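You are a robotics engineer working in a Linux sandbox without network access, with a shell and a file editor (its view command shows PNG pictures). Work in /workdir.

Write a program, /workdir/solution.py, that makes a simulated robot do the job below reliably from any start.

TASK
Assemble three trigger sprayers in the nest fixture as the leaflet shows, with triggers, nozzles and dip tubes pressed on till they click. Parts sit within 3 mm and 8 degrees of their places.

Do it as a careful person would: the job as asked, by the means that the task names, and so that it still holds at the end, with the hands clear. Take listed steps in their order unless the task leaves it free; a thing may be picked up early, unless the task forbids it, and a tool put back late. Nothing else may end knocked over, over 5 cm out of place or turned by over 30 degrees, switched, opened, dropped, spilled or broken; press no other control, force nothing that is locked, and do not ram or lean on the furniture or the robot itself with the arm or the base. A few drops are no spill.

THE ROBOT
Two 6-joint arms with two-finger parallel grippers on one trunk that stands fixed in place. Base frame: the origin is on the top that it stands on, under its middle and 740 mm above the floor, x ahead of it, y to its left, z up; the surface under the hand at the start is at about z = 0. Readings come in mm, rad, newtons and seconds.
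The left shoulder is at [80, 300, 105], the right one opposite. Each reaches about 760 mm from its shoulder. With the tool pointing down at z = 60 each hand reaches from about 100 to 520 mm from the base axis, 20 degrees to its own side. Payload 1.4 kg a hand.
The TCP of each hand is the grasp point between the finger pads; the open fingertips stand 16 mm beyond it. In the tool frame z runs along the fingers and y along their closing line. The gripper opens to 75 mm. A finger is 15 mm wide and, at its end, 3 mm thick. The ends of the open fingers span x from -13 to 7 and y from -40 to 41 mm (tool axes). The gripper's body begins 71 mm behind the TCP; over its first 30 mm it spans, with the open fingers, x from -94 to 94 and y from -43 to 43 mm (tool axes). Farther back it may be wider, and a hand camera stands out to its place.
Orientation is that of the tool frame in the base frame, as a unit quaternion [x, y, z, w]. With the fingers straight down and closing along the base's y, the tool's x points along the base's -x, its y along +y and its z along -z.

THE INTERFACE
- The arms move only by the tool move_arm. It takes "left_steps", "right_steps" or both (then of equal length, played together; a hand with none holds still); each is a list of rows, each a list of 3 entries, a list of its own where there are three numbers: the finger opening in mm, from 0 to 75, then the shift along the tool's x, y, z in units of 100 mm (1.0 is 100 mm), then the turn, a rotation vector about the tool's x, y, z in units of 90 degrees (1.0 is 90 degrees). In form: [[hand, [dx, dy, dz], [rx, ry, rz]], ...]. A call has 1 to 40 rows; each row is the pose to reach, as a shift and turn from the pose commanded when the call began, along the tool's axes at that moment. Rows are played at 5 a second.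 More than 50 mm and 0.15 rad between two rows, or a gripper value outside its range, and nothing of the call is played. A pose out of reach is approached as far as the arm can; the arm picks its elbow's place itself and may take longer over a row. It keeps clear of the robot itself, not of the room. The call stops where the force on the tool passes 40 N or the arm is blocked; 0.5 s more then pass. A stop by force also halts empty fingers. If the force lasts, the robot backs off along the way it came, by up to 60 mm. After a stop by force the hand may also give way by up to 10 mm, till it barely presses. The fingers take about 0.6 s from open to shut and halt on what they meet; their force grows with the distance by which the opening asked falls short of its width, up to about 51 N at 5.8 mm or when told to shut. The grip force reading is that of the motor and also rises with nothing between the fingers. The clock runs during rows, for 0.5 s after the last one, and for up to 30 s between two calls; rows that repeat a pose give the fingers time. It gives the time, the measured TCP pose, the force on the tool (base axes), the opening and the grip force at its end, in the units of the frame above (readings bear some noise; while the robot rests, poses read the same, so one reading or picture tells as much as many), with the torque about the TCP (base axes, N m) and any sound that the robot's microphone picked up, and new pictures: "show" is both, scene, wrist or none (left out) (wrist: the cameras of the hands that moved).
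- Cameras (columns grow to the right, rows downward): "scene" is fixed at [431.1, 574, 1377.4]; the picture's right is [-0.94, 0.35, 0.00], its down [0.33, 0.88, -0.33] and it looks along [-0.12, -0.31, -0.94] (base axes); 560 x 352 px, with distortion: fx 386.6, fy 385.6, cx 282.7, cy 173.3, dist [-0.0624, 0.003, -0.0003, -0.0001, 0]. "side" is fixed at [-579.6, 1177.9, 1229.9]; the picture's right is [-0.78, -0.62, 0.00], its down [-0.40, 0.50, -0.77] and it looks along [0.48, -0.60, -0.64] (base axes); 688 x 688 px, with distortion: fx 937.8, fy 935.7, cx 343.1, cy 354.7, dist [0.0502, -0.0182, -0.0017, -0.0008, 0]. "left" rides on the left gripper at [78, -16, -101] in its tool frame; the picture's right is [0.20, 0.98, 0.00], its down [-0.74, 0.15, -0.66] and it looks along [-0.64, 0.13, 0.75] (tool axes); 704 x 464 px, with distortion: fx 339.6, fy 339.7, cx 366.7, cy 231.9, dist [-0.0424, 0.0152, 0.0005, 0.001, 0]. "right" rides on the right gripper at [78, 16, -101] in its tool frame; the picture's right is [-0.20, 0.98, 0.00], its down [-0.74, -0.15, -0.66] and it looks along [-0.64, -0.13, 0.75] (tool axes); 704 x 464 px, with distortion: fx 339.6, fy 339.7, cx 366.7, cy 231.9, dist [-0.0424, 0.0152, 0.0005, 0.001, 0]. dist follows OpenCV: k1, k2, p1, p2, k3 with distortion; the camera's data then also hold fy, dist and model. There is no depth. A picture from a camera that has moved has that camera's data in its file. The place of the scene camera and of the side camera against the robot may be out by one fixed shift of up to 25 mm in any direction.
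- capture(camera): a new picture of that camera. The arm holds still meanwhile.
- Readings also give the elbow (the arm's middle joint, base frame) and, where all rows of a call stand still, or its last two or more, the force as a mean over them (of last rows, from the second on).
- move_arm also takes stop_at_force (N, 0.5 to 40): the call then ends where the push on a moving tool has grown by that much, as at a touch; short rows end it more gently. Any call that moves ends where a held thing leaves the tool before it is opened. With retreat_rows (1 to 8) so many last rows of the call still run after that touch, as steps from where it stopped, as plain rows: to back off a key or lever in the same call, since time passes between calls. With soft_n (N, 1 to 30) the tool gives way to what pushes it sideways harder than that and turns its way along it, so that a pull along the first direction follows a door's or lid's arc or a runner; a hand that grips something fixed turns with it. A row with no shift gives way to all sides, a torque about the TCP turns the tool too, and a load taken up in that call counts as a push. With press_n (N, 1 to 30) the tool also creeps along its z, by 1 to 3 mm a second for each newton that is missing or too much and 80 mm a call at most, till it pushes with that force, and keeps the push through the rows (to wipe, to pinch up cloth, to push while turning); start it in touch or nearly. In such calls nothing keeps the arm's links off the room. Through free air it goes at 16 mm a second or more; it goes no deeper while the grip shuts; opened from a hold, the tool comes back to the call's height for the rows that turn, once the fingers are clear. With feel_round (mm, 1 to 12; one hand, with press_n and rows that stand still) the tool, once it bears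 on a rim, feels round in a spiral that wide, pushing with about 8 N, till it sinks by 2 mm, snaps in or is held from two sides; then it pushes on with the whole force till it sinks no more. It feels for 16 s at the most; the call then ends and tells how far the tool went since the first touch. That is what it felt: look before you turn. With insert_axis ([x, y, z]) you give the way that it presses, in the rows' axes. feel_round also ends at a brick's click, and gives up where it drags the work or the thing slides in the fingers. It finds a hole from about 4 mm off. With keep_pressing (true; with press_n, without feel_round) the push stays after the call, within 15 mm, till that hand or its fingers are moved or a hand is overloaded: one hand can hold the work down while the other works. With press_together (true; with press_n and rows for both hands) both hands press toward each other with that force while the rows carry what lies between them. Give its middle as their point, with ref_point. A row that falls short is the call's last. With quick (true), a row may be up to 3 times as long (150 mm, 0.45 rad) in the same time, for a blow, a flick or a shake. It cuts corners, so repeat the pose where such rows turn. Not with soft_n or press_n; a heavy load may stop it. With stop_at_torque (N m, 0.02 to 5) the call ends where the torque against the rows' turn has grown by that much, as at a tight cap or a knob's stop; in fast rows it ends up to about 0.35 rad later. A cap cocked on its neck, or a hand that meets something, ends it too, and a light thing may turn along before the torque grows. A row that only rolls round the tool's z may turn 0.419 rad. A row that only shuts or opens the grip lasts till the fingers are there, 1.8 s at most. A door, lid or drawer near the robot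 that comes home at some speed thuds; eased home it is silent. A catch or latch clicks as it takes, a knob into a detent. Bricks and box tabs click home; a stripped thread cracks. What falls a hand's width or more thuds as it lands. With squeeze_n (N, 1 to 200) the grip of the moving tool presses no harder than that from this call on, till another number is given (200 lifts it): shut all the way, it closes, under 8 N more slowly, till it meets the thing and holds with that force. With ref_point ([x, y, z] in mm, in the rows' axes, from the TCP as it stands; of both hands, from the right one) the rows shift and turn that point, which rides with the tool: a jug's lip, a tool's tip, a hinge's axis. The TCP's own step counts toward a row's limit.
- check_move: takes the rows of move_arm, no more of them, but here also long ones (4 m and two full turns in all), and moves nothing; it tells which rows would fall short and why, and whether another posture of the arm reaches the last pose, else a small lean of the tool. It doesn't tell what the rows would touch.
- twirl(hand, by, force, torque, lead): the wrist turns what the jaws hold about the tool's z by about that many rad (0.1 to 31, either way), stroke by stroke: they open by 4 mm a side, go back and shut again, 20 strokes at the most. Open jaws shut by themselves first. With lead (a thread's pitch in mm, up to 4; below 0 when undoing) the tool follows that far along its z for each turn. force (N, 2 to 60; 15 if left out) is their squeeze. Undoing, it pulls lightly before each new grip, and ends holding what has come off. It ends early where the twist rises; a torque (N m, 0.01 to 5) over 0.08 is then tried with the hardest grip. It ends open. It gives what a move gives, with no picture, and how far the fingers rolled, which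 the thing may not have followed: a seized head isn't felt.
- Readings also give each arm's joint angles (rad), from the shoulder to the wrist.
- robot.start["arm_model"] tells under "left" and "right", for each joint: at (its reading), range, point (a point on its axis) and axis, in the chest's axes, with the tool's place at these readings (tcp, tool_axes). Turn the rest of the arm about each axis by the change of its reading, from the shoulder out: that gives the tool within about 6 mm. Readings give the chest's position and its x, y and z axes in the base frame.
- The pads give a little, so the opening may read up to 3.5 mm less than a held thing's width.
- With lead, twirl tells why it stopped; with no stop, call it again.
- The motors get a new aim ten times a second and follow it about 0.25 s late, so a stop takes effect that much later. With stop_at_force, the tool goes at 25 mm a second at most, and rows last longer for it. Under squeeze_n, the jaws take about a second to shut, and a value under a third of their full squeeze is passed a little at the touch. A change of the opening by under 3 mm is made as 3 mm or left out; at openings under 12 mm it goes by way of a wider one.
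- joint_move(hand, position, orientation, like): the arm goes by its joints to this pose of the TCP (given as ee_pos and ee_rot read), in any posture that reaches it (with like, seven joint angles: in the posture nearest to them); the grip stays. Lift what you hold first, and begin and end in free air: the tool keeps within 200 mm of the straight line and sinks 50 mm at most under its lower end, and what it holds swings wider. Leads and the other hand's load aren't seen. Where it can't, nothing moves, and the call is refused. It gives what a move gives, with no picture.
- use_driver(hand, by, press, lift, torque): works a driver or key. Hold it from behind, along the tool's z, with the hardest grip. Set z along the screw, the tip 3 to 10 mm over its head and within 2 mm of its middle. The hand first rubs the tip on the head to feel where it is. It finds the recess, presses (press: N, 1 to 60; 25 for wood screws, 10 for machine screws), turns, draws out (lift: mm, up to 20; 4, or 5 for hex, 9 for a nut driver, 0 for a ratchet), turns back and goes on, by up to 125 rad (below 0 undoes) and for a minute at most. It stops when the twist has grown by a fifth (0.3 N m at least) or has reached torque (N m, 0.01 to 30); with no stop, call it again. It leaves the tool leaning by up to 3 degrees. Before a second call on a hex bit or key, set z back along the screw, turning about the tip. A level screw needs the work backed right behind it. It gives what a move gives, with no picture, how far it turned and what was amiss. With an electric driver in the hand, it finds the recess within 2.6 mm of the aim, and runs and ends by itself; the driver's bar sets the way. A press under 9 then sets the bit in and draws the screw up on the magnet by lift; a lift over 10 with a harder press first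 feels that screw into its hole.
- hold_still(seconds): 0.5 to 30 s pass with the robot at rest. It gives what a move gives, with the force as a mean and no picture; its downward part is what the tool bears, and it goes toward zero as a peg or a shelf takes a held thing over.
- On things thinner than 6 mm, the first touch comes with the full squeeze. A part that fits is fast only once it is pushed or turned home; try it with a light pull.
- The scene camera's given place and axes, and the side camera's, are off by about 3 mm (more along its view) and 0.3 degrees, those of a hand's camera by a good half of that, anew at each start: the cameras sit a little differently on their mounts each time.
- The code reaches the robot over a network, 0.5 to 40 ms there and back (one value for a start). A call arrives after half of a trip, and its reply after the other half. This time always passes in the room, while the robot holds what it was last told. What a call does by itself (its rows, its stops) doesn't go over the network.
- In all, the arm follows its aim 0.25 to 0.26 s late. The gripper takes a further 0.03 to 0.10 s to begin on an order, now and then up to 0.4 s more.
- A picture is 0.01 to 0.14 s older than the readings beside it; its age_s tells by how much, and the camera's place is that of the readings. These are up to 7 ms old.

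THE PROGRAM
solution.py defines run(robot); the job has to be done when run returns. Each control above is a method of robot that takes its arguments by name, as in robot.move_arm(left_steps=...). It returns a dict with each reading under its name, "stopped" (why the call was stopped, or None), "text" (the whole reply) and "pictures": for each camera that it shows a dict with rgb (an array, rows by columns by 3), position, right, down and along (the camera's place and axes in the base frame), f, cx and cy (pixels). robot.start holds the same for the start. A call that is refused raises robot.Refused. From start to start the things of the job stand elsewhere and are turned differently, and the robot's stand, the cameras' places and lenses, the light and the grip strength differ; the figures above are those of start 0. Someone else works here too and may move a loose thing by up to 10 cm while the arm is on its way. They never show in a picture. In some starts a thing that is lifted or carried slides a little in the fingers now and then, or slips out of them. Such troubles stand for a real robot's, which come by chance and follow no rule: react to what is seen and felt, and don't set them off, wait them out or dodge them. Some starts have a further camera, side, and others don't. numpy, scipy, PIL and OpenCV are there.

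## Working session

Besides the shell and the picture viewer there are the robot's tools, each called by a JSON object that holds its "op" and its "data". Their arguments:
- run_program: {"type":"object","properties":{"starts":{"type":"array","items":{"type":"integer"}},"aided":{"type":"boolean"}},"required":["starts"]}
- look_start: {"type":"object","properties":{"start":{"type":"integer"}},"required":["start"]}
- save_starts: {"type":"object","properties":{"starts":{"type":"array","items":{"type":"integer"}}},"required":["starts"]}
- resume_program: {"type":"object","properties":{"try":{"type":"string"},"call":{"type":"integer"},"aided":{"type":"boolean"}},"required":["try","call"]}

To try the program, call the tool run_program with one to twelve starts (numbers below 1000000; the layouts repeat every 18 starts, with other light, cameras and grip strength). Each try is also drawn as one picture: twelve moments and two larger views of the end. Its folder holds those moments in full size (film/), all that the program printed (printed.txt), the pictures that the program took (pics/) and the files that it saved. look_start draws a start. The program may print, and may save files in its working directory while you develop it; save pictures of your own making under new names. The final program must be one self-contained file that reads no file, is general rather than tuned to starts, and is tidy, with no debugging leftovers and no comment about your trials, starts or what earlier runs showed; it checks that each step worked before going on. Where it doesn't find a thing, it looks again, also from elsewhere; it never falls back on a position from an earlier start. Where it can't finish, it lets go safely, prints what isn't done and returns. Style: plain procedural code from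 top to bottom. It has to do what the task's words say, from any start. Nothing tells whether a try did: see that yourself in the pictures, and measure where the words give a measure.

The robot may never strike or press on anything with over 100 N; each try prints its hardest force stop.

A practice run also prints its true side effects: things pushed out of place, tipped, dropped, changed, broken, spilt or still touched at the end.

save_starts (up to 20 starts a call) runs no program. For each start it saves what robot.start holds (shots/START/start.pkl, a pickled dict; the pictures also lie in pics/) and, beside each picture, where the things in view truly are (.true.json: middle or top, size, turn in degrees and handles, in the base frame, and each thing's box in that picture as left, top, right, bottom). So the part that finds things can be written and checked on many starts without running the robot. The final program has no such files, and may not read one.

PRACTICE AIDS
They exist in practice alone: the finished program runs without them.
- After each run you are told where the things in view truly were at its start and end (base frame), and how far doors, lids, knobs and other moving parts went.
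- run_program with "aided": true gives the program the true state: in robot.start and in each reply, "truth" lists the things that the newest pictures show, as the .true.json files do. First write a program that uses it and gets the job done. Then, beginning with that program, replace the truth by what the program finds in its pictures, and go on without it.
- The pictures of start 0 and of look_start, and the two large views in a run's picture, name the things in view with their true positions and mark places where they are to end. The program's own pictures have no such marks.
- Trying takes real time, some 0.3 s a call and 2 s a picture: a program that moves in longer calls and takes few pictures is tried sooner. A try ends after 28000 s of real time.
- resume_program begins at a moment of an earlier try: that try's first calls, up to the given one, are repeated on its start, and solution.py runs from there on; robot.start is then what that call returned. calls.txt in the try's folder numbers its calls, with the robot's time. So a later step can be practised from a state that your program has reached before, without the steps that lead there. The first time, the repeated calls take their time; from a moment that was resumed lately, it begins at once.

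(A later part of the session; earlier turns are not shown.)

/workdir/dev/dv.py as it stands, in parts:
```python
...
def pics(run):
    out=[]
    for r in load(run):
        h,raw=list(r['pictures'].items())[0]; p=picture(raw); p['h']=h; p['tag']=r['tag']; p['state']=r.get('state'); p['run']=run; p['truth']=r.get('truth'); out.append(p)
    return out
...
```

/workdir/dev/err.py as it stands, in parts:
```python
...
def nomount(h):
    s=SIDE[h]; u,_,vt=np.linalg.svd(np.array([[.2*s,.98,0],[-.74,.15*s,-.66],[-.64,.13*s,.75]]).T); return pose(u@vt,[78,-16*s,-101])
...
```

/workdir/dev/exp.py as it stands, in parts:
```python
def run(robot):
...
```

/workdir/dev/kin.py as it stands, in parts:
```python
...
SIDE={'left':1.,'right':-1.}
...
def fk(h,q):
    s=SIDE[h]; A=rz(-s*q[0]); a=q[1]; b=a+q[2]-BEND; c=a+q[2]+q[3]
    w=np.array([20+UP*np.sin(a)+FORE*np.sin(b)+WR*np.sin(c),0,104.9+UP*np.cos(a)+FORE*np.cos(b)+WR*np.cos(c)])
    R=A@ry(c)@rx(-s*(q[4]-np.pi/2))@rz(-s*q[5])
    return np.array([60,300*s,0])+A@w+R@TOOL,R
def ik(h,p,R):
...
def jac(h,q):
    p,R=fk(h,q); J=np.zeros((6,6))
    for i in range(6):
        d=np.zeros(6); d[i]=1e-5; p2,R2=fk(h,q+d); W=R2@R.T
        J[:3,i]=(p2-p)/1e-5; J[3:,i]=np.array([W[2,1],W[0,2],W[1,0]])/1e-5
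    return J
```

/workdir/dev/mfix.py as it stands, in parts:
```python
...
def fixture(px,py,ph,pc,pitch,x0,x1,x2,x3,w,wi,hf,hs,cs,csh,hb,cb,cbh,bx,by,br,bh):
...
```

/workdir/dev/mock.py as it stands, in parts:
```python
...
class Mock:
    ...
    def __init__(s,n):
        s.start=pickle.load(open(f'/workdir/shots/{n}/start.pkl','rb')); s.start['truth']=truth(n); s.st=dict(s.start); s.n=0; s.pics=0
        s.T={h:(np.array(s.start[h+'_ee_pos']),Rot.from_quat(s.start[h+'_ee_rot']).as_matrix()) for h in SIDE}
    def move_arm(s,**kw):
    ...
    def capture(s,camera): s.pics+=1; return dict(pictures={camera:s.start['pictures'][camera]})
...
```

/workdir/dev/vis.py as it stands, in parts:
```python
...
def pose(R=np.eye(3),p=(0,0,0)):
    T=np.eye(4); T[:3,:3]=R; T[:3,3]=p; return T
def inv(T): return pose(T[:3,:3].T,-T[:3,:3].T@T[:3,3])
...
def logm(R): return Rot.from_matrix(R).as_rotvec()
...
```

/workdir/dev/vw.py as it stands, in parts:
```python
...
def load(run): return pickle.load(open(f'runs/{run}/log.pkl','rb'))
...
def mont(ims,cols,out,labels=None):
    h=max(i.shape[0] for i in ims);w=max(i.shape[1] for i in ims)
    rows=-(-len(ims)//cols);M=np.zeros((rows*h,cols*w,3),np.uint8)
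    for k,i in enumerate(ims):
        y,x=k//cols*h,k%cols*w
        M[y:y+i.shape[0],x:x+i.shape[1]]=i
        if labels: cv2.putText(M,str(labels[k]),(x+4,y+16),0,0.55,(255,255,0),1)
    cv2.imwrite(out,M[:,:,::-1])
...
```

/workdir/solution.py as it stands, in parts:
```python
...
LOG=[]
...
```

```bash
cd /workdir && cat > dev/t.py <<'E'
from dv import *
np.set_printoptions(precision=1)
D=load('010_start0'); h='left'
q0=ik(h,*D[0]['cmd']); E=[];TAU=[]
for i,d in enumerate(D):
    r=d['r']; q=ik(h,r['left_ee_pos'],Rot.from_quat(r['left_ee_rot']).as_matrix()); qc=ik(h,*d['cmd'])
    J=jac(h,q); F=np.array(r.get('left_mean force',r['left_wrist_force'])); tau=J[:3].T@F/1000+J[3:].T@r['left_ft_torque']
    if d['tag'] in('ramp','rand','down','side'): E.append(qc-q); TAU.append(-tau)
    if d['tag']=='ramp' and i<32: print((qc-q0)*1e3,(q-q0)*1e3,r['left_ee_pos'])
    elif d['tag'] not in('ramp','rand'): print(d['tag'],d['cmd'][0],r['left_ee_pos'],(qc-q)*1e3,F,np.round(-tau*10,2),r['stopped'],[k for k in r if k not in D[0]['r']])
E=np.array(E);TAU=np.array(TAU)
for j in range(6): print(j,np.polyfit(E[:,j],TAU[:,j],1).tolist(),np.corrcoef(E[:,j],TAU[:,j])[0,1])
print(D[0]['r']['left_ee_rot'])
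E
python3 dev/t.py
```

```text
[0. 0. 0. 0. 0. 0.] [ 0.2 -5.5 -0.8  7.3 -8.2 -6.5] [278.3, 189.6, 61.3]
[1.2 1.5 1.5 3.  3.  3. ] [ 0.6 -6.1  3.6  6.6 -4.8 -6.4] [277.5, 190.5, 60.3]
[2.4 3.  3.  6.  6.  6. ] [ 2.5  1.5  2.   7.5 -2.4 -6.8] [277.4, 190.5, 59.0]
[3.6 4.5 4.5 9.  9.  9. ] [3.8 1.5 3.6 6.7 1.1 4.4] [277.1, 190.4, 58.6]
[ 4.8  6.   6.  12.  12.  12. ] [1.9 3.8 1.9 8.7 2.2 4.8] [277.3, 191.0, 58.5]
[ 6.   7.5  7.5 15.  15.  15. ] [ 2.6  9.1  3.7 11.7  1.4  5.6] [275.8, 191.4, 56.8]
[ 7.2  9.   9.  18.  18.  18. ] [ 7.2  6.6  8.7  9.7 10.4  7.2] [275.1, 192.1, 56.1]
[ 8.4 10.5 10.5 21.  21.  21. ] [ 9.6 10.5  9.6 20.3 13.6 17.9] [272.2, 193.0, 54.9]
[ 9.6 12.  12.  24.  24.  24. ] [ 8.9 10.8  9.1 24.4 12.  15.8] [271.4, 193.4, 54.9]
[10.8 13.5 13.5 27.  27.  27. ] [ 7.9  8.4 14.1 22.5 13.9 16.6] [270.8, 194.3, 54.2]
[12. 15. 15. 30. 30. 30.] [12.   9.6 13.8 26.  21.6 17.9] [270.2, 194.9, 54.0]
[10.8 13.5 13.5 27.  27.  27. ] [12.7  8.2 16.3 25.6 24.1 22.4] [269.7, 195.2, 53.7]
[ 9.6 12.  12.  24.  24.  24. ] [13.3 10.2 12.9 27.  24.2 22.9] [270.2, 194.8, 54.1]
[ 8.4 10.5 10.5 21.  21.  21. ] [10.7  8.5 13.2 25.8 22.5 22.4] [270.6, 195.0, 54.4]
[ 7.2  9.   9.  18.  18.  18. ] [ 4.7  8.9 13.3 24.5 19.8 20.7] [271.3, 195.8, 54.3]
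[ 6.   7.5  7.5 15.  15.  15. ] [ 5.2  8.8  8.6 23.5 21.7 20.8] [272.9, 195.2, 55.5]
[ 4.8  6.   6.  12.  12.  12. ] [ 5.7  6.8  6.4 22.8 18.9 19.6] [273.5, 194.3, 56.5]
[3.6 4.5 4.5 9.  9.  9. ] [ 4.6  4.8  6.4 18.9 20.7 19.8] [274.7, 194.3, 57.0]
[2.4 3.  3.  6.  6.  6. ] [ 5.5  5.1  3.2 14.9 18.3 16.8] [276.2, 193.0, 57.8]
[1.2 1.5 1.5 3.  3.  3. ] [-1.9 -1.5  2.5 10.6  6.7  4.3] [277.7, 192.7, 59.5]
[0. 0. 0. 0. 0. 0.] [-0.  -1.2 -0.1 10.2  5.8  5.9] [278.2, 191.7, 60.1]
[-1.2 -1.5 -1.5 -3.  -3.  -3. ] [-2.2  2.1 -4.3  8.6  3.9  3.9] [279.7, 191.3, 60.5]
[-2.4 -3.  -3.  -6.  -6.  -6. ] [-3.1 -1.3 -4.8  3.8  2.1  3.1] [281.0, 190.6, 61.5]
[-3.6 -4.5 -4.5 -9.  -9.  -9. ] [-3.5 -3.4 -5.3 -0.7 -0.9 -3.3] [282.1, 189.9, 62.2]
[ -4.8  -6.   -6.  -12.  -12.  -12. ] [-3.6 -4.2 -9.4 -2.4 -1.5 -5.8] [283.6, 189.2, 63.5]
[ -6.   -7.5  -7.5 -15.  -15.  -15. ] [-5.6 -4.6 -8.9 -3.  -3.7 -5.5] [283.7, 189.3, 63.5]
[ -7.2  -9.   -9.  -18.  -18.  -18. ] [ -4.4  -4.5 -11.4  -4.9  -4.4  -6.2] [284.6, 188.4, 64.2]
[ -8.4 -10.5 -10.5 -21.  -21.  -21. ] [ -5.   -8.2 -12.1  -7.8  -8.  -15.1] [285.5, 187.9, 65.3]
[ -9.6 -12.  -12.  -24.  -24.  -24. ] [-13.4 -11.8 -10.9 -14.6 -20.  -19.8] [286.9, 187.6, 66.0]
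[-10.8 -13.5 -13.5 -27.  -27.  -27. ] [-12.7 -10.4 -16.6 -12.6 -21.1 -18.9] [287.8, 186.7, 67.2]
[-12. -15. -15. -30. -30. -30.] [-11.6 -13.4 -14.1 -18.6 -21.5 -20.2] [288.4, 186.1, 67.4]
[-10.8 -13.5 -13.5 -27.  -27.  -27. ] [-13.4 -15.6 -14.6 -20.3 -22.9 -21.8] [289.1, 186.1, 68.1]
down [280. 190.  50.] [277.0, 190.5, 51.5] [  0.9   7.4  -0.1 -13.1   9.7  10.4] [-1.4  1.  -0.2] [ 0.6 -1.8 -6.3 -4.6 -0.3  0.2] None []
down [280. 190.  46.] [278.2, 189.8, 48.6] [ -0.2   7.    4.7 -13.7   8.3   9.5] [0.7 0.6 0.9] [ 2.2  2.2  3.4  0.9 -1.   0.2] None []
down [280. 190.  42.] [278.7, 189.8, 43.7] [  1.1   2.5   5.1 -11.5   9.1  10.7] [-0.2  1.   2.6] [ 1.9  5.1  4.  -1.7 -0.8  0.4] None []
down [280. 190.  38.] [278.2, 189.9, 40.3] [  0.6   5.4   5.  -14.3   9.   10.2] [-0.1 -0.6  0.2] [-1.3  0.1  0.6 -0.   1.3 -0.4] None []
down [280. 190.  34.] [278.3, 189.8, 36.2] [ -0.    6.7   3.4 -12.1   8.3   9.7] [-0.7 -0.4  0.8] [-2.   1.6  0.6 -0.9  1.5  0.1] None []
down [280. 190.  30.] [279.0, 189.5, 31.8] [  0.2   3.2   4.8 -10.1   8.4   9.9] [1.  0.7 1.1] [ 2.4  2.5  4.2  1.1 -1.9  0.7] None []
down [280. 190.  26.] [278.8, 189.4, 28.7] [ -0.5   5.3   6.8 -14.2   8.2   9.2] [-0.1 -0.3  0.1] [-0.7 -0.2 -0.  -0.3  0.7 -0.3] None []
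down [280. 190.  22.] [278.4, 189.5, 24.0] [ -0.9   5.9   3.3 -11.3   8.1   8.8] [0.2 0.4 0.6] [ 0.9  1.4  1.5  0.1 -0.4  0.3] None []
down [280. 190.  18.] [278.3, 189.5, 19.7] [ -0.7   4.1   3.7 -11.9   8.8   9. ] [ 0.3 -0.2  0.9] [-0.4  2.1  3.2  0.8  0.2  0.2] None []
down [280. 190.  14.] [278.1, 189.7, 16.1] [ -0.7   7.8   2.  -11.9   8.2   9. ] [0.2 0.5 0.7] [ 1.   1.5  1.4 -0.1 -0.7  0.5] None []
down [280. 190.  10.] [277.7, 189.9, 14.7] [ -0.3  12.9   8.7 -25.6   8.8   9.3] [-1.   0.5 17.4] [-0.2 37.4 36.5 -1.8 -0.1  0.4] None []
down [280. 190.   6.] [276.9, 190.4, 12.2] [ -0.5  15.7  12.9 -37.    8.    9.1] [-2.2  1.  25.3] [-0.3 53.6 49.9 -4.6 -0.2  0.4] None []
down [280. 190.   2.] [274.9, 191.6, 10.2] [  0.4  21.6  16.5 -54.6   8.7   9.7] [-4.4  2.1 31.7] [ -0.4  64.9  55.  -10.7  -0.6   0.6] None []
side [284. 190.   2.] [275.8, 192.2, 10.5] [ -3.1  23.5  15.8 -67.    6.5   1.8] [-6.8  1.1 33.1] [ -4.8  67.4  52.2 -14.8   2.6  -0.4] None []
side [290. 190.   2.] [276.2, 192.3, 10.4] [ -5.   23.6  14.9 -86.6  15.6  -5.9] [-7.5  0.8 37.4] [ -6.5  76.   57.9 -18.2   4.3  -0.4] None []
side [296. 190.   2.] [276.9, 191.9, 10.7] [  -5.8   23.7   15.2 -106.1   28.6  -10.3] [-7.1  0.6 36.1] [ -6.5  73.8  54.8 -18.9   4.6  -0.6] None []
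side [302. 190.   2.] [277.7, 192.0, 10.8] [  -5.8   24.9   13.1 -123.1   38.9  -15.4] [-7.8 -0.1 36.9] [ -8.8  75.5  53.8 -21.3   7.1  -1.1] None []
side [308. 190.   2.] [278.9, 192.0, 11.2] [  -5.8   25.    12.9 -141.    49.1  -17.9] [-9.2 -0.8 36.8] [-12.2  74.2  47.9 -25.9  10.   -1.4] None []
side [314. 190.   2.] [280.2, 191.2, 12.0] [  -7.    26.3   12.9 -158.1   60.2  -23.9] [-9.  -2.2 36.9] [-14.7  75.8  49.7 -25.4  11.8  -2.5] None []
side [320. 190.   2.] [281.1, 191.1, 12.6] [  -5.8   25.9   13.1 -177.6   72.5  -27.1] [-9.2 -2.5 38.5] [-15.7  79.2  50.4 -28.3  13.3  -2.9] None []
side [326. 190.   2.] [282.1, 190.9, 12.7] [  -6.1   25.4   10.9 -193.3   81.9  -31.4] [-10.1  -2.7  35.7] [-17.   72.5  40.5 -31.   14.5  -3.3] None []
up [280. 190.  50.] [282.0, 188.7, 50.8] [ 3.   1.6  1.4  7.8  9.3 13.2] [ 0.9 -1.1  0.6] [-1.6  2.5  6.1  3.7  1.2 -0.2] None []
stop [280. 190. -20.] [278.6, 189.4, 15.6] [  -1.8   72.3   91.6 -174.9    6.5    7.9] [-0.8  0.9  4.4] [ 1.1  9.   6.4 -2.4 -0.7  0.3] stopped in row 10 (left hand): the force on the tool changed by as much as was asked; the commanded pose now lies on the row's line, as far along as the tool got ['stopped in row 10 (left hand)']
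zero [280. 190. -20.] [278.6, 189.4, 15.6] [  -1.8   72.3   91.6 -174.9    6.5    7.9] [-0.6  0.7  2. ] [ 0.6  4.1  2.1 -1.5 -0.6  0.5] None []
back30 [280. 190. -20.] [272.7, 190.6, 43.5] [  -8.1  139.5  149.  -298.9    7.9    9.7] [ 0.3  0.2 -1.1] [ 0.6 -1.7 -1.5  0.9 -0.6  0.3] None []
press [280. 190. -20.] [275.4, 190.3, 14.8] [  -3.6   66.1   94.5 -190.1    7.8    7.2] [-3.   0.1 16.3] [-3.4 33.8 27.9 -6.2  1.7  0.1] None []
zero [280. 190. -20.] [275.4, 190.3, 14.9] [  -3.6   66.3   94.7 -190.6    7.8    7.2] [-4.1 -0.  19. ] [-4.6 38.5 30.4 -8.8  2.5 -0.4] None []
back30 [280. 190. -20.] [273.2, 190.1, 37.7] [  -7.6  129.5  133.6 -272.9    9.9   10. ] [-0.1  0.3 -0.7] [ 0.7 -1.3 -2.  -0.1 -0.2 -0.1] None []
0 [80.30671617010893, -0.08734867610776766] 0.5913149840053197
1 [273.3239438393918, -0.4402599617701075] 0.913002963065256
2 [304.46776506125565, -0.4874457602010556] 0.8203159808958207
3 [17.325187949907153, 0.09636869019448606] 0.922742614739262
4 [13.998788729353349, -0.01872127619554218] 0.7792867037791213
5 [5.557457016573218, -0.013009792926593064] 0.7635302942151405
[0.176, 0.976, -0.026, 0.127]
```

```bash
cd /workdir && cat > dev/t.py <<'E'
from dv import *
np.set_printoptions(precision=1)
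h='left'
for run in('010_start0','010_start18'):
  D=load(run); q0=ik(h,*D[0]['cmd']); A=[]
  for i,d in enumerate(D):
    r=d['r']; q=np.delete(r['left_joint angles'],2); qc=ik(h,*d['cmd']); p,R=fk(h,q)
    e=np.r_[r['left_ee_pos']-p,1e3*logm(Rot.from_quat(r['left_ee_rot']).as_matrix()@R.T)]; A.append(e)
    if i<24 and run[-2]!='1': print((qc-q0)*1e3,np.round((q-q0)*1e3),e[:3],e[3:],np.array(r['left_ee_pos'])-d['cmd'][0])
    if d['tag']=='rand' and run[-2]!='1' and i<70: print('rand',np.round((qc-qp)*1e3),np.round((qc-q)*1e3),np.array(r['left_ee_pos'])-d['cmd'][0])
    qp=q
  print(np.round(np.std(A,0),2).tolist())
  print(np.std([d['r']['right_ee_pos'] for d in D],0).round(2).tolist(),np.std([d['r']['right_joint angles'] for d in D],0)*1e3)
E
python3 dev/t.py
```

```text
[0. 0. 0. 0. 0. 0.] [ 0. -6. -0.  7. -7. -6.] [ 0.1 -0.2  0.1] [-0.7 -0.2 -0.8] [-1.7 -0.4  1.3]
[1.2 1.5 1.5 3.  3.  3. ] [ 2. -6.  4.  6. -3. -6.] [0.1 0.1 0.2] [-1.2  0.1  0.7] [-1.4 -0.1  1.1]
[2.4 3.  3.  6.  6.  6. ] [ 2.  3.  2.  7. -1. -5.] [-0.1 -0.2  0.4] [-1.1 -1.1 -2.4] [-0.4 -0.7  0.6]
[3.6 4.5 4.5 9.  9.  9. ] [4. 3. 4. 7. 2. 4.] [ 0.3 -0.2  0.5] [-1.8 -2.3  0.5] [ 0.3 -1.5  0.9]
[ 4.8  6.   6.  12.  12.  12. ] [2. 3. 4. 7. 2. 4.] [ 0.3 -0.   0.4] [ 0.3 -0.4  1. ] [ 1.6 -1.5  1.6]
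[ 6.   7.5  7.5 15.  15.  15. ] [ 4. 10.  5. 11.  2.  6.] [0.5 0.2 0.5] [-0.9 -1.8  1.1] [ 1.2 -1.8  0.6]
[ 7.2  9.   9.  18.  18.  18. ] [ 7.  8.  7. 11. 11.  8.] [-0.1  0.  -0.1] [-0.6 -1.4 -0.9] [ 1.6 -1.7  0.7]
[ 8.4 10.5 10.5 21.  21.  21. ] [ 9. 10. 11. 18. 14. 16.] [-0.1 -0.2  0.3] [0.  0.9 1.3] [-0.2 -1.4  0.2]
[ 9.6 12.  12.  24.  24.  24. ] [ 9. 10. 11. 23. 14. 18.] [ 0.2 -0.2  0.3] [-0.9  0.4 -2.3] [ 0.  -1.7  0.9]
[10.8 13.5 13.5 27.  27.  27. ] [ 7. 10. 12. 23. 14. 18.] [-0.4  0.1 -0.1] [ 0.4 -0.8 -2.1] [ 0.5 -1.4  1. ]
[12. 15. 15. 30. 30. 30.] [12. 10. 16. 25. 25. 20.] [ 0.3 -0.6  0.6] [-3.1 -0.7 -2.5] [ 1.  -1.5  1.5]
[10.8 13.5 13.5 27.  27.  27. ] [12.  8. 18. 25. 23. 22.] [ 0.5 -0.1  0.4] [ 0.5 -2.   0.1] [-0.6 -0.5  0.5]
[ 9.6 12.  12.  24.  24.  24. ] [12. 10. 14. 25. 23. 23.] [-0.1  0.   0.3] [ 1.7 -0.3 -0.9] [-1.2 -0.3  0.1]
[ 8.4 10.5 10.5 21.  21.  21. ] [11.  8. 14. 25. 23. 22.] [0.1 0.  0.1] [-0.1 -0.1  0.8] [-1.8  0.6 -0.3]
[ 7.2  9.   9.  18.  18.  18. ] [ 5. 10. 12. 25. 21. 22.] [-0.1  0.1 -0. ] [-0.8 -0.6 -1. ] [-2.2  2.  -1.1]
[ 6.   7.5  7.5 15.  15.  15. ] [ 4.  8. 11. 21. 21. 20.] [ 0.1 -0.2  0.4] [ 1.  -0.1 -0. ] [-1.7  2.  -0.7]
[ 4.8  6.   6.  12.  12.  12. ] [ 5.  8.  7. 21. 21. 20.] [-0.3 -0.3  0.4] [-1.6  0.2 -1.4] [-2.2  1.8 -0.4]
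[3.6 4.5 4.5 9.  9.  9. ] [ 4.  4.  7. 18. 20. 18.] [ 0. -0.  0.] [ 0.8 -0.   1.4] [-2.1  2.4 -0.7]
[2.4 3.  3.  6.  6.  6. ] [ 5.  4.  4. 14. 20. 18.] [-0.1 -0.3 -0. ] [-0.5  1.  -1.9] [-1.6  1.8 -0.6]
[1.2 1.5 1.5 3.  3.  3. ] [-1. -3.  4. 11.  7.  6.] [0.7 0.1 0.1] [ 0.1 -1.1 -0.7] [-1.2  2.1  0.3]
[0. 0. 0. 0. 0. 0.] [ 0. -1. -0.  9.  7.  6.] [-0.2 -0.   0.1] [-0.4  0.6 -0.2] [-1.8  1.7  0.1]
[-1.2 -1.5 -1.5 -3.  -3.  -3. ] [-3.  3. -5.  9.  4.  4.] [-0.  -0.1  0.1] [-0.2 -1.2 -0.8] [-1.4  1.9 -0.3]
[-2.4 -3.  -3.  -6.  -6.  -6. ] [-3. -1. -5.  4.  2.  4.] [0.2 0.1 0.1] [ 0.3 -1.2 -0.6] [-1.2  1.8 -0.1]
[-3.6 -4.5 -4.5 -9.  -9.  -9. ] [-3. -4. -5. -3. -0. -3.] [-0.3  0.2 -0.1] [0.6 2.  0.1] [-1.1  1.7 -0.2]
rand [ -9. -15. -28. -54.  -4.   7.] [  1.   1.  -4. -12.  -1.   3.] [-3.5  2.  -0.8]
rand [  0.  15.  11.  43.  -1. -52.] [ 3.  4.  4.  3. -2. -5.] [ 2.3 -0.3  2.6]
rand [  9. -17.  10. -43.   1.  27.] [ -1.   3.   7. -17.   1.  10.] [-1.6  1.2  2. ]
rand [-14.  14. -14. -20. -10.  17.] [  2.   3.  -2. -13.  -7.  10.] [-2.5  3.6  0.1]
rand [10.  2. 27. 38. -6. 10.] [ 1.  4.  6. -2. -8.  8.] [2.1 1.3 2.3]
rand [  2.   4. -20. -17. -18. -12.] [  2.   2.   1. -13.  -5.  -6.] [-1.9  2.5  0.5]
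rand [ -2.  17.  25. -35.  -2.  -6.] [ -0.   7.   2. -16.  -4.  -6.] [-2.2  1.4  2.3]
rand [  2.  -9. -14.  16. -25.  12.] [ -2.  -2.  -0.  -0. -11.   3.] [ 0.7  1.7 -0.5]
rand [-14.  13.  12. -39.  28. -31.] [  4.   6.   4. -13.  16.  -9.] [-3.  -1.   1.6]
rand [ 10. -15.  -6.  20. -23.  -9.] [ 1. -1. -1.  3. -8. -7.] [ 1.1  0.9 -0.5]
rand [  3.   1. -12. -10.  -4.  30.] [  3.   2.  -2. -10.  -2.   9.] [-2.1  2.7 -0.1]
rand [ -2.  24.   6. -38.  18.  25.] [ -0.   7.   3. -16.   9.  10.] [-2.5 -0.4  2.5]
rand [ 5.  7.  7.  3.  9. 14.] [-1.  5.  3.  0.  8.  8.] [ 0.9 -1.6  2.4]
rand [12. -9. 11.  4.  2. -5.] [ 4. -2.  6.  0.  3. -3.] [ 1.8 -1.1  1.2]
rand [ -9.   6.   4.  26. -22.  -6.] [-2.  6. -1.  5. -8. -6.] [ 2.  -0.3  1.6]
rand [ 10.  13. -21.   1.  44.   7.] [ 1.  4. -0. -2. 15.  5.] [-1.1 -1.5  1.4]
rand [-18.   4.  26.  -4. -15. -38.] [ -1.   4.   7.  -6.  -5. -10.] [ 1.1 -0.2  2.5]
rand [ 15.   2. -12. -23.  -7.  32.] [  2.   2.   0. -12.  -5.  11.] [-1.8  3.   0.7]
rand [-16.  -3.  11. -43.  12. -44.] [  1.   3.   4. -15.   8.  -9.] [-3.  -0.3  1.2]
[0.24, 0.21, 0.23, 1.12, 1.11, 1.18]
[0.03, 0.02, 0.05] [1. 0. 0. 0. 0. 0. 0.]
[0.24, 0.21, 0.2, 1.02, 1.04, 1.15]
[0.0, 0.04, 0.05] [0.7 0.  0.  0.  0.  0.  0. ]
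```

```bash
cd /workdir
cat runs/007_start18/pics/$(ls runs/007_start18/pics | grep json | sed -n 7p); ls runs/007_start18/pics | head -14; head -5 runs/007_start18/calls.txt | cut -c1-200; cat > dev/t.py <<'E'
from dv import *
from err import nomount
th,D=pickle.load(open('dev/fix.pkl','rb'))
A=[];B=[]
for r,h,read,M,st in D:
    if r!='007_start18' or h!='left': continue
    E=pose(Rot.from_quat(st[h+'_ee_rot']).as_matrix(),st[h+'_ee_pos']); p,R=fk(h,np.delete(st[h+'_joint angles'],2)); Q=pose(R,p)
    for L,X in((A,E),(B,Q)):
        d=inv(X)@read@inv(nomount(h)); L.append(np.r_[(inv(X)@read)[:3,3],1e3*logm(d[:3,:3])])
print(np.std(A,0),np.std(B,0)); print((np.array(A)-np.median(A,0))[:12])
L=load('007_start18'); print({k:v for k,v in L[3]['pictures']['left'].items() if k!='rgb'}, L[3]['text'])
E
python3 dev/t.py
```

```text
{"position": [327.4, 278.2, 194.4], "right": [0.9317, 0.1792, 0.3159], "down": [-0.1865, -0.5104, 0.8395], "along": [0.3118, -0.841, -0.4422], "f": 339.6, "cx": 366.7, "cy": 231.9, "fy": 339.7, "dist": [-0.0424, 0.0152, 0.0005, 0.001, 0], "model": "radial", "age_s": 0.038}000_left.json
000_left.png
000_right.json
000_right.png
000_scene.json
000_scene.png
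000_side.json
000_side.png
005_left.json
005_left.png
009_left.json
009_left.png
012_left.json
012_left.png
1 2.2 s move_arm
2 5.1 s move_arm
3 6.1 s hold_still
4 6.1 s capture
5 9.2 s move_arm
[0.35 0.53 0.21 1.13 1.   0.95] [0.36 0.48 0.2  0.95 1.04 1.15]
[[-0.03 -0.33 -0.08 -1.6  -1.69 -0.79]
 [ 0.23 -0.04 -0.03  0.53 -1.04  0.53]
 [ 0.26 -1.02  0.06 -2.    0.03  0.  ]
 [ 0.02  0.01 -0.36  0.86 -0.39  0.3 ]
 [ 0.03  0.15  0.15 -0.08 -0.44 -0.83]
 [-0.18  0.59 -0.16  1.93  0.25 -1.31]
 [-0.04  0.18  0.32 -1.24 -0.75 -1.47]
 [ 0.01  0.54  0.21 -0.07  1.14 -1.76]
 [ 0.26 -0.46 -0.27  0.19 -0.78  0.77]
 [ 0.27 -0.05  0.51  0.84 -1.32 -1.05]
 [-0.44  0.61 -0.08  1.1   1.81  0.07]
 [-0.4   0.49 -0.21 -1.53  0.88 -1.52]]
{'position': array([254.8, 282.7, 167.6]), 'right': array([0.58, 0.81, 0.03]), 'down': array([ 0.21, -0.19,  0.96]), 'along': array([ 0.79, -0.55, -0.28]), 'f': 339.6, 'cx': 366.7, 'cy': 231.9, 'fy': 339.7, 'dist': array([-0.04,  0.02,  0.  ,  0.  ,  0.  ]), 'model': 'radial', 'age_s': 0.022} taken
```

```bash
mkdir -p /workdir/src && cd /workdir && cat > src/a_geom.py <<'E'
"""Assemble three trigger sprayers in the nest fixture.

The hand cameras find the fixture, the trays and the loose parts by fitting edge
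models to their pictures; the same fits calibrate the arms. Each part is then
picked, turned or passed on by way of the table where need be, lined up with its
seat by sight, pressed home and checked. Lengths are in mm, angles in rad, and a
pose is a 4 x 4 matrix.
"""
from types import SimpleNamespace as Record

import cv2
import numpy as np
from scipy.spatial import ConvexHull
from scipy.spatial.transform import Rotation

DEG = np.pi / 180
X, Y, Z = 0, 1, 2


# ---------------------------------------------------------------- poses

def turn(axis, angle):
    """Poses that turn by the given angles about one of the three axes."""
    angle = np.asarray(angle, float)
    i, j = (axis + 1) % 3, (axis + 2) % 3
    T = np.zeros(angle.shape + (4, 4)) + np.eye(4)
    T[..., i, i] = T[..., j, j] = np.cos(angle)
    T[..., j, i] = np.sin(angle)
    T[..., i, j] = -np.sin(angle)
    return T


def shift(x=0.0, y=0.0, z=0.0):
    T = np.zeros(np.broadcast(x, y, z).shape + (4, 4)) + np.eye(4)
    T[..., X, 3], T[..., Y, 3], T[..., Z, 3] = x, y, z
    return T


def inv(T):
    out = T.copy()
    out[..., :3, :3] = np.swapaxes(T[..., :3, :3], -1, -2)
    out[..., :3, 3:] = -out[..., :3, :3] @ T[..., :3, 3:]
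    return out


def apply(T, points):
    return np.asarray(points) @ np.swapaxes(T[..., :3, :3], -1, -2) + T[..., None, :3, 3]


def nudge(T, step):
    """T shifted by step[:3] and turned about its own origin by step[3:]."""
    out = T.copy()
    out[:3, :3] = cv2.Rodrigues(np.asarray(step[3:], float))[0] @ T[:3, :3]
    out[:3, 3] += step[:3]
    return out


def gap(A, B):
    """The step that nudges B onto A."""
    twist = Rotation.from_matrix(A[:3, :3] @ B[:3, :3].T).as_rotvec()
    return np.concatenate([A[:3, 3] - B[:3, 3], twist])


def length(v):
    return np.linalg.norm(v, axis=-1)


def unit(v):
    return v / np.maximum(length(v), 1e-9)[..., None]


def spread(mm, rad):
    return np.repeat([mm, rad], 3)


E
cat > src/c_arm.py <<'E'
# ---------------------------------------------------------------- the arms

UPPER_ARM, FOREARM, WRIST, ELBOW_BEND = 264.0, 252.24, 73.9, 0.24017
JOINT_MIN = np.array([-2.583, -1.536, 0.035, -1.536, 0.035, -2.059])
JOINT_MAX = np.array([2.583, 2.059, 3.054, 1.536, 3.107, 2.059])
FRICTION = np.array([1.0, 2.5, 3.0, 8.0, 8.0, 9.0]) * 1e-3      # rad by which a joint trails
STIFFNESS = np.array([250, 300, 350, 17, 15, 10]) * 1e3         # N mm per rad


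def links(arm, q):
    """Frames of the six joints and of the tool."""
    q = np.moveaxis(np.asarray(q, float), -1, 0)
    s = arm.side
    steps = (shift(60, 300 * s, 104.9) @ turn(Z, -s * q[0]),
             shift(20) @ turn(Y, q[1]),
             shift(z=UPPER_ARM) @ turn(Y, q[2] - ELBOW_BEND),
             shift(z=FOREARM) @ turn(Y, q[3] + ELBOW_BEND),
             shift(z=WRIST) @ turn(X, -s * (q[4] - np.pi / 2)),
             turn(Z, -s * q[5]),
             shift(44, 0, 166.4))
    frames = [steps[0]]
    for step in steps[1:]:
        frames.append(frames[-1] @ step)
    return frames


def tool_at(arm, q):
    return links(arm, q)[-1]


def joints_for(arm, T):
    """Joint angles for tool poses; nan where the arm is too short."""
    s = arm.side
    wrist = (shift(-60, -300 * s, -104.9) @ T @ shift(-44, 0, -166.4))[..., :3, 3]
    swing = np.arctan2(wrist[..., Y], wrist[..., X])
    M = turn(Z, -swing) @ T
    dip = np.arctan2(M[..., X, Z], M[..., Z, Z]) % (2 * np.pi)
    out = np.hypot(wrist[..., X], wrist[..., Y]) - 20 - WRIST * np.sin(dip)
    up = wrist[..., Z] - WRIST * np.cos(dip)
    fold = (out ** 2 + up ** 2 - UPPER_ARM ** 2 - FOREARM ** 2) / (2 * UPPER_ARM * FOREARM)
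    elbow = np.arccos(np.where(np.abs(fold) < 0.97, fold, np.nan))
    lean = np.arctan2(out, up) - np.arctan2(FOREARM * np.sin(elbow),
                                            UPPER_ARM + FOREARM * np.cos(elbow))
    return np.stack([-s * swing, lean, elbow + ELBOW_BEND, dip - lean - elbow - ELBOW_BEND,
                     np.pi / 2 + s * np.arcsin(np.clip(M[..., Y, Z], -1, 1)),
                     -s * np.arctan2(M[..., Y, X], M[..., Y, Y])], -1)


def leeway(q):
    """How far the joints stay from their limits."""
    return np.nan_to_num(np.minimum(q - JOINT_MIN, JOINT_MAX - q).min(-1), nan=-1.0)


def jacobian(arm, q, point=None):
    frames = links(arm, q)
    point = frames[-1][:3, 3] if point is None else point
    s = arm.side
    axes = np.array([sign * F[:3, k] for F, k, sign
                     in zip(frames, (Z, Y, Y, Y, X, Z), (-s, 1, 1, 1, -s, -s))])
    return np.vstack([np.cross(axes, point - np.array(frames[:6])[:, :3, 3]).T, axes.T])


def error_terms(arm, q, way):
    """How the true joint angles depart from those read: offsets, sag and backlash."""
    frames = links(arm, q)
    weight = -0.013 * jacobian(arm, q, (frames[5] @ shift(z=15))[:3, 3])[Z]
    weight[:3] -= 0.010 * jacobian(arm, q, (frames[2] + frames[3])[:3, 3] / 2)[Z, :3]
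    weight[:2] -= 0.006 * jacobian(arm, q, frames[2][:3, 3])[Z, :2]
    weight[3:] = -0.007 * jacobian(arm, q, (frames[5] @ shift(z=60))[:3, 3])[Z, 3:]
    middle = np.array([0, 0.3, 1.6, 1.0, 1.57, 0])
    return np.hstack([np.eye(6), np.diag(weight), np.diag(q - middle), np.diag(way)])


ERROR_MEAN = DEG * np.concatenate([np.zeros(6), [0, 0.06, 0.18, 0, 0, 0], np.zeros(6),
                                   [-0.1, 0, 0, 0, 0, 0]])
ERROR_SPREAD = DEG * np.concatenate([[1.5, 1.5, 1.5, 4, 4, 4], [0.01, 0.05, 0.1, 0.5, 0.5, 0.01],
                                     np.full(6, 0.3), np.full(6, 0.05)])


def true_joints(arm, q):
    return q + error_terms(arm, q, arm.way) @ arm.error


def read_joints(arm, true):
    """The readings at which the joints truly stand at the given angles."""
    return 2 * true - arm.error[:6] - true_joints(arm, true - arm.error[:6])


def tool_pose(arm):
    return arm.trim @ tool_at(arm, true_joints(arm, arm.q))


def reported_pose(reply, name):
    T = shift(*reply[name + "_ee_pos"])
    T[:3, :3] = Rotation.from_quat(reply[name + "_ee_rot"]).as_matrix()
    return T


def take_readings(arm, reply):
    """Merge the joint and pose readings, which are each a little noisy."""
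    q = np.delete(np.array(reply[arm.name + "_joint angles"], float), 2)
    noise = spread(0.15, 0.0008)
    J = jacobian(arm, q) / noise[:, None]
    miss = gap(reported_pose(reply, arm.name), tool_at(arm, q)) / noise
    arm.q = q + np.linalg.solve(J.T @ J + np.eye(6) / 0.0007 ** 2, J.T @ miss)
    arm.width = float(reply[arm.name + "_width"])
    arm.force = np.array(reply.get(arm.name + "_mean force", reply[arm.name + "_wrist_force"]))


def play(job, arm, aims, **options):
    """Command a run of joint angles, one a row. False if the robot cut it short."""
    poses = tool_at(arm, np.clip(aims, JOINT_MIN + 0.004, JOINT_MAX - 0.004))
    rows = []
    for before, after in zip([arm.aim, *poses], poses):
        step = gap(after, before)
        parts = int(max(length(step[:3]) / 49, length(step[3:]) / 0.147)) + 1
        rows += [nudge(before, step * (k + 1) / parts) for k in range(parts)]
    for first in range(0, len(rows), 40):
        chunk = rows[first:first + 40]
        steps = [gap(inv(arm.aim) @ T, np.eye(4)) for T in chunk]
        reply = job.robot.move_arm(**options, **{arm.name + "_steps": [
            [float(arm.opening), (s[:3] / 100).tolist(), (s[3:] / (90 * DEG)).tolist()]
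            for s in steps]})
        before = arm.q
        take_readings(arm, reply)
        arm.way = np.clip(arm.way + (arm.q - before) / 0.002, -1, 1)
        job.clicks += "click" in reply["text"]
        if reply["stopped"] or "out of reach" in reply["text"]:
            line = np.array([nudge(A, gap(B, A) * u) for A, B in zip([arm.aim, *chunk], chunk)
                             for u in np.linspace(0, 1, 25)])
            miss = (line - tool_at(arm, arm.q)) * [100, 100, 100, 1]
            arm.aim = line[np.argmin((miss ** 2).sum((1, 2)))]
            if length(gap(arm.aim, tool_at(arm, arm.q)) / spread(10, 0.06)) > 1:
                arm.aim = tool_at(arm, arm.q)
            return False
        arm.aim = chunk[-1]
    return True


def follow(job, arm, route, pace=40.0, rest=2, **options):
    """Move through true joint angles at up to pace mm a row, allowing for friction."""
    points = np.array([arm.q] + [read_joints(arm, q) for q in route])
    lag = joints_for(arm, arm.aim) - arm.q - arm.bias
    aims = [points[0] + lag + arm.bias]
    for before, after in zip(points, points[1:]):
        lag = np.clip(lag + 3 * (after - before), -FRICTION, FRICTION)
        aims += list(np.linspace(aims[-1], after + lag + arm.bias, 9)[1:])
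    poses = tool_at(arm, aims)
    steps = np.array([gap(B, A) for A, B in zip(poses, poses[1:])])
    run = np.cumsum([0, *np.maximum(length(steps[:, :3]), 320 * length(steps[:, 3:])) + 1e-6])
    count = int(run[-1] / pace) + 2
    speed = np.minimum(1, np.minimum(np.arange(count), np.arange(count)[::-1]) * 0.5 + 0.5)
    marks = np.concatenate([np.cumsum(speed) / speed.sum(), np.ones(rest)]) * run[-1]
    done = play(job, arm, np.transpose([np.interp(marks, run, a) for a in np.transpose(aims)]),
                **options)
    if done and run[-1] > 60:
        arm.bias += 0.5 * np.clip(points[-1] - arm.q, -0.03, 0.03)
    return done


def set_fingers(job, arm, opening, rows=2, **options):
    arm.opening = float(np.clip(opening, 0, 75))
    return play(job, arm, [joints_for(arm, arm.aim)] * rows, **options)


E
cat > dev/t.py <<'E'
exec(open('src/a_geom.py').read()+open('src/c_arm.py').read())
import sys; sys.path.insert(0,'dev'); import kin,pickle
for h,s in kin.SIDE.items():
    a=Record(side=s); q=np.array([.3,.2,1.5,.9,1.3,.6]); T=tool_at(a,q); p,R=kin.fk(h,q)
    print(abs(T[:3,3]-p).max(),abs(T[:3,:3]-R).max(),joints_for(a,T),abs(jacobian(a,q)-kin.jac(h,q)).max(),np.diag(error_terms(a,q,q*0)[:,6:12]))
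    print([j['range'] for j in pickle.load(open('shots/0/start.pkl','rb'))['arm_model'][h]['joints']])
E
python3 dev/t.py
cat > dev/t.py <<'E'
from dv import *
from rough import rough
P=pics('004_start0')
mont([cv2.resize(np.ascontiguousarray(p['rgb'][::-1,::-1]),(352,232),interpolation=cv2.INTER_AREA) for p in P[:24]],4,'view/a.png',list(range(24)))
E
rm view/*.png; python3 dev/t.py
```

```text
5.684341886080802e-14 2.220446049250313e-16 [0.3 0.2 1.5 0.9 1.3 0.6] 0.0018597780951665754 [-0.00000000e+00  6.62550910e+00  5.10449670e+00  4.75289398e-01
  9.62710299e-02  4.97379915e-17]Traceback (most recent call last):
  File "/workdir/dev/t.py", line 6, in <module>
    print([j['range'] for j in pickle.load(open('shots/0/start.pkl','rb'))['arm_model'][h]['joints']])
                               ~~~~~~~~~~~~~~~~~~~~~~~~~~~~~~~~~~~~~~~~~~~~~~~~~~~~~~~~~~~^^^^^^^^^^
KeyError: 'joints'
```

```bash
cd /workdir && python3 -c "
import pickle
m=pickle.load(open('shots/0/start.pkl','rb'))['arm_model']
print(str(m['right'])[:900])"
cat > src/b_models.py <<'E'
# ---------------------------------------------------------------- shapes

def rect(x0, x1, y0, y1, z):
    return [(x0, y0, z), (x1, y0, z), (x1, y1, z), (x0, y1, z)]


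def square(x, y, half, z):
    return rect(x - half, x + half, y - half, y + half, z)


def box(x0, x1, y0, y1, z0, z1):
    return rect(x0, x1, y0, y1, z0) + rect(x0, x1, y0, y1, z1)


def ring(x, y, z, radius, axis=Z, count=24):
    angles = np.arange(count) * 2 * np.pi / count
    return [(x + a, y + b, z) if axis == Z else (x, y + a, z + b)
            for a, b in zip(radius * np.sin(angles), radius * np.cos(angles))]


def depth_in(planes, points):
    return -(points @ planes[:, :3].T + planes[:, 3]).max(-1)


def shape(solids, marks=(), step=1.5):
    """A union of convex solids, with points sampled along its edges.

    A mark is an outline drawn on a face: (corners, the face's normal, shade), where
    the shade is 1 if it is darker inside, -1 if lighter and 0 if either.
    """
    solids = [np.array(s, float) for s in solids]
    hulls = [ConvexHull(s) for s in solids]
    planes = [h.equations[np.unique(h.equations.round(3) + 0.0, axis=0, return_index=True)[1]]
              for h in hulls]
    edges = []
    for k, hull in enumerate(hulls):
        for i, corners in enumerate(hull.points[hull.simplices]):
            for c, j in enumerate(hull.neighbors[i]):
                n1, n2 = hull.equations[i, :3], hull.equations[j, :3]
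                if j > i and n1 @ n2 < 0.9995:
                    edges.append((corners[c - 1], corners[c - 2], n1, n2, n1 @ n2 < 0.94, k, 0))
    for corners, normal, shade in marks:
        A = np.array(corners, float)
        sense = np.sign(np.cross(A[1] - A[0], A[2] - A[1]) @ normal)
        edges += [(a, b, normal, normal, True, -1, shade * sense)
                  for a, b in zip(A, np.roll(A, -1, 0))]
    rows = []
    for a, b, n1, n2, *rest in edges:
        count = max(1, round(length(b - a) / step))
        rows += [(*(a + (b - a) * (i + 0.5) / count), *unit(b - a), *n1, *n2, *rest)
                 for i in range(count)]
    rows = np.array(rows)
    P, N1, N2, owner = rows[:, :3], rows[:, 6:9], rows[:, 9:12], rows[:, 13]

    def filled(points):
        return np.any([(depth_in(p, points) > 0) & (owner != k) for k, p in enumerate(planes)], 0)

    keep = ~(filled(P + 0.1 * N1 - 0.02 * N2) & filled(P + 0.1 * N2 - 0.02 * N1))
    for A, B in ((N1, N2), (N2, N1)):
        beyond = P + 0.3 * unit(B - A * (A * B).sum(1, keepdims=True))
        keep &= ~filled(beyond - 0.12 * A) | filled(beyond + 0.12 * A)
    rows = rows[keep | (owner < 0)]
    corners = np.vstack(solids)
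    middle = (corners.min(0) + corners.max(0)) / 2
    return Record(solids=solids, planes=planes, corners=corners, middle=middle,
                  radius=length(corners - middle).max(), points=rows[:, :3], along=rows[:, 3:6],
                  n1=rows[:, 6:9], n2=rows[:, 9:12], sharp=rows[:, 12] > 0, mark=rows[:, 13] < 0,
                  shade=rows[:, 14])


TIP = 15.5                      # the fingertips' place along the tool's z
FINGER = np.array([             # z, back, front, inner face, outer face
    [TIP, -5.95, 6.1, -0.09, 2.85], [-11.1, -29.1, 6.1, 0.75, 7.65],
    [-42, -57, 6.5, 2.83, 20.3], [-52, -68, 6.6, 3.5, 23.5], [-70, -94, 6.6, 3.5, 23.5]])


def finger_shape(side):
    levels = [rect(back, front, side * inner, side * outer, z)
              for z, back, front, inner, outer in FINGER]
    return shape([a + b for a, b in zip(levels, levels[1:])])


E
cat > dev/exp.py <<'E'
import pickle
DOWN=turn(Y,np.pi)
def new_arm(name,side,start):
    raw=start['pictures'][name]; C=shift(*raw['position']); C[:3,:3]=Rotation.from_matrix(np.array([raw['right'],raw['down'],raw['along']]).T).as_matrix()
    a=Record(name=name,side=side,error=ERROR_MEAN*0,way=np.zeros(6),bias=np.zeros(6),trim=np.eye(4),opening=75.)
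    take_readings(a,start); a.aim=tool_at(a,a.q); a.mount=inv(a.aim)@C
    return a
def run(robot):
    job=Record(robot=robot,clicks=0); arms=[new_arm('left',1,robot.start),new_arm('right',-1,robot.start)]; LOG=[]
    T=robot.start['truth']; leaf=[t for t in T if t['name']=='leaflet'][0]
    L=inv(shift(*leaf['centre'][:2])@turn(Z,(leaf['yaw']+90)*DEG))
    PTS=np.array(box(-94,8,-62,62,-60,-100)+rect(-6,6,-41,41,16)+box(-94,8,-45,45,-160,-260)+box(70,100,-30,30,-95,-120),float)
    def free(Ts):
        W=apply(Ts,PTS); A=apply(L@Ts,PTS)
        return ~((W[...,2]<92)|((A[...,0]>-135+.5*W[...,2])&(abs(A[...,1])<245))|(length(W[...,:2])<85)).any(-1)
    def park(a): return joints_for(a,shift(60,300*a.side)@turn(Z,a.side*.6)@shift(230,0,170)@turn(Y,-15*DEG)@DOWN)
    rng=np.random.default_rng(int(abs(robot.start['left_ee_pos'][0])*10))
    for a in arms: follow(job,a,[park(a)],rest=0)
    for a in arms:
        N=3000; U=lambda lo,hi:rng.uniform(lo,hi,N)
        Ts=shift(60,300*a.side)@turn(Z,U(-100,100)*DEG)@shift(U(190,620),0,U(110,150))@turn(Z,U(-110,110)*DEG)@turn(Y,-U(-20,30)*DEG)@turn(X,U(-20,20)*DEG)@DOWN
        Q=joints_for(a,Ts); C=Ts@a.mount
        ok=(leeway(Q)>.06)&free(Ts)&(length(C[:,:2,3]-[60,300*a.side])>120)&(Ts[:,1,3]*a.side>-60); Q=Q[ok]; C=C[ok]
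        G=np.array([(x,y,10) for x in range(-30,640,25) for y in (range(0,740,25) if a.side>0 else range(-420,180,25))],float)
        V=apply(inv(C),G); u,v=V[...,0]/V[...,2],V[...,1]/V[...,2]
        W=((V[...,2]>0)&(abs(u)<.95)&(v>-.62)&(v<-.17+.7*np.maximum(0,abs(u)-.3)))*np.minimum(1,(260/length(V))**2)
        need=np.ones(len(G)); pick=[]
        for k in range(18 if a.side>0 else 14):
            i=np.argmax(W@need); pick.append(i); need*=1-.6*W[i]; W[length((C-C[i])[:,:3,3])<50]=0
        for n,i in enumerate(sorted(pick,key=lambda i:Q[i,0])):
            route=[Q[i]]
            if not free(tool_at(a,np.linspace(a.q,Q[i],20))[1:]).all():
                route=[np.r_[a.q[0],park(a)[1:5],a.q[5]],np.r_[Q[i,0],park(a)[1:5],Q[i,5]],Q[i]]
            a.opening=[75,45,15,15][n%4]
            ok=follow(job,a,route,rest=3)
            if not ok: print('cut',a.name,Q[i])
            r=robot.capture(camera=a.name); LOG.append(dict(h=a.name,q=a.q,goal=Q[i],bias=a.bias.copy(),way=a.way,w=a.width,raw=r['pictures'][a.name],truth=r.get('truth')))
        follow(job,a,[np.r_[a.q[0],park(a)[1:]],park(a)],rest=0)
    pickle.dump(LOG,open('log.pkl','wb'))
E
cat src/a_geom.py src/b_models.py src/c_arm.py dev/exp.py > solution.py; sed -i "s/s.st=dict(s.start);/s.st=dict(s.start,text='',stopped=None);/" dev/mock.py; python3 dev/mock.py 0 5 9
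```

```text
{'at': [0.00419, 0.43494, 0.0, 1.26955, 1.43082, 1.56416, -0.00454], 'range': [[-2.58309, 3.01942], [-1.53589, 2.05949], [0.0, 0.0], [0.03491, 3.05433], [-1.53589, 1.53589], [0.03491, 3.10669], [-2.05949, 2.05949]], 'point': [[60.0, -300.0, -40.9], [80.0, -299.9, 0.0], [80.0, -299.9, 0.0], [191.3, -299.4, 239.4], [442.1, -298.4, 266.2], [482.0, -298.2, 192.5], [442.7, -298.2, 156.9]], 'axis': [[0.0, 0.0, 1.0], [-0.0042, 1.0, 0.0], [0.0, 0.0, 0.0], [-0.0042, 1.0, 0.0], [-0.0042, 1.0, 0.0], [-1.0, -0.0042, -0.0062], [0.0062, 0.0066, -1.0]], 'slides': [False, False, False, False, False, False, False], 'tcp': [399.6, -297.7, 25.7], 'tool_axes': [[-0.9999, -0.0086, -0.0063], [-0.0087, 0.9999, 0.0066], [0.0062, 0.0066, -1.0]]}
0 calls 36 pics 32
5 calls 36 pics 32
9 calls 36 pics 32
```

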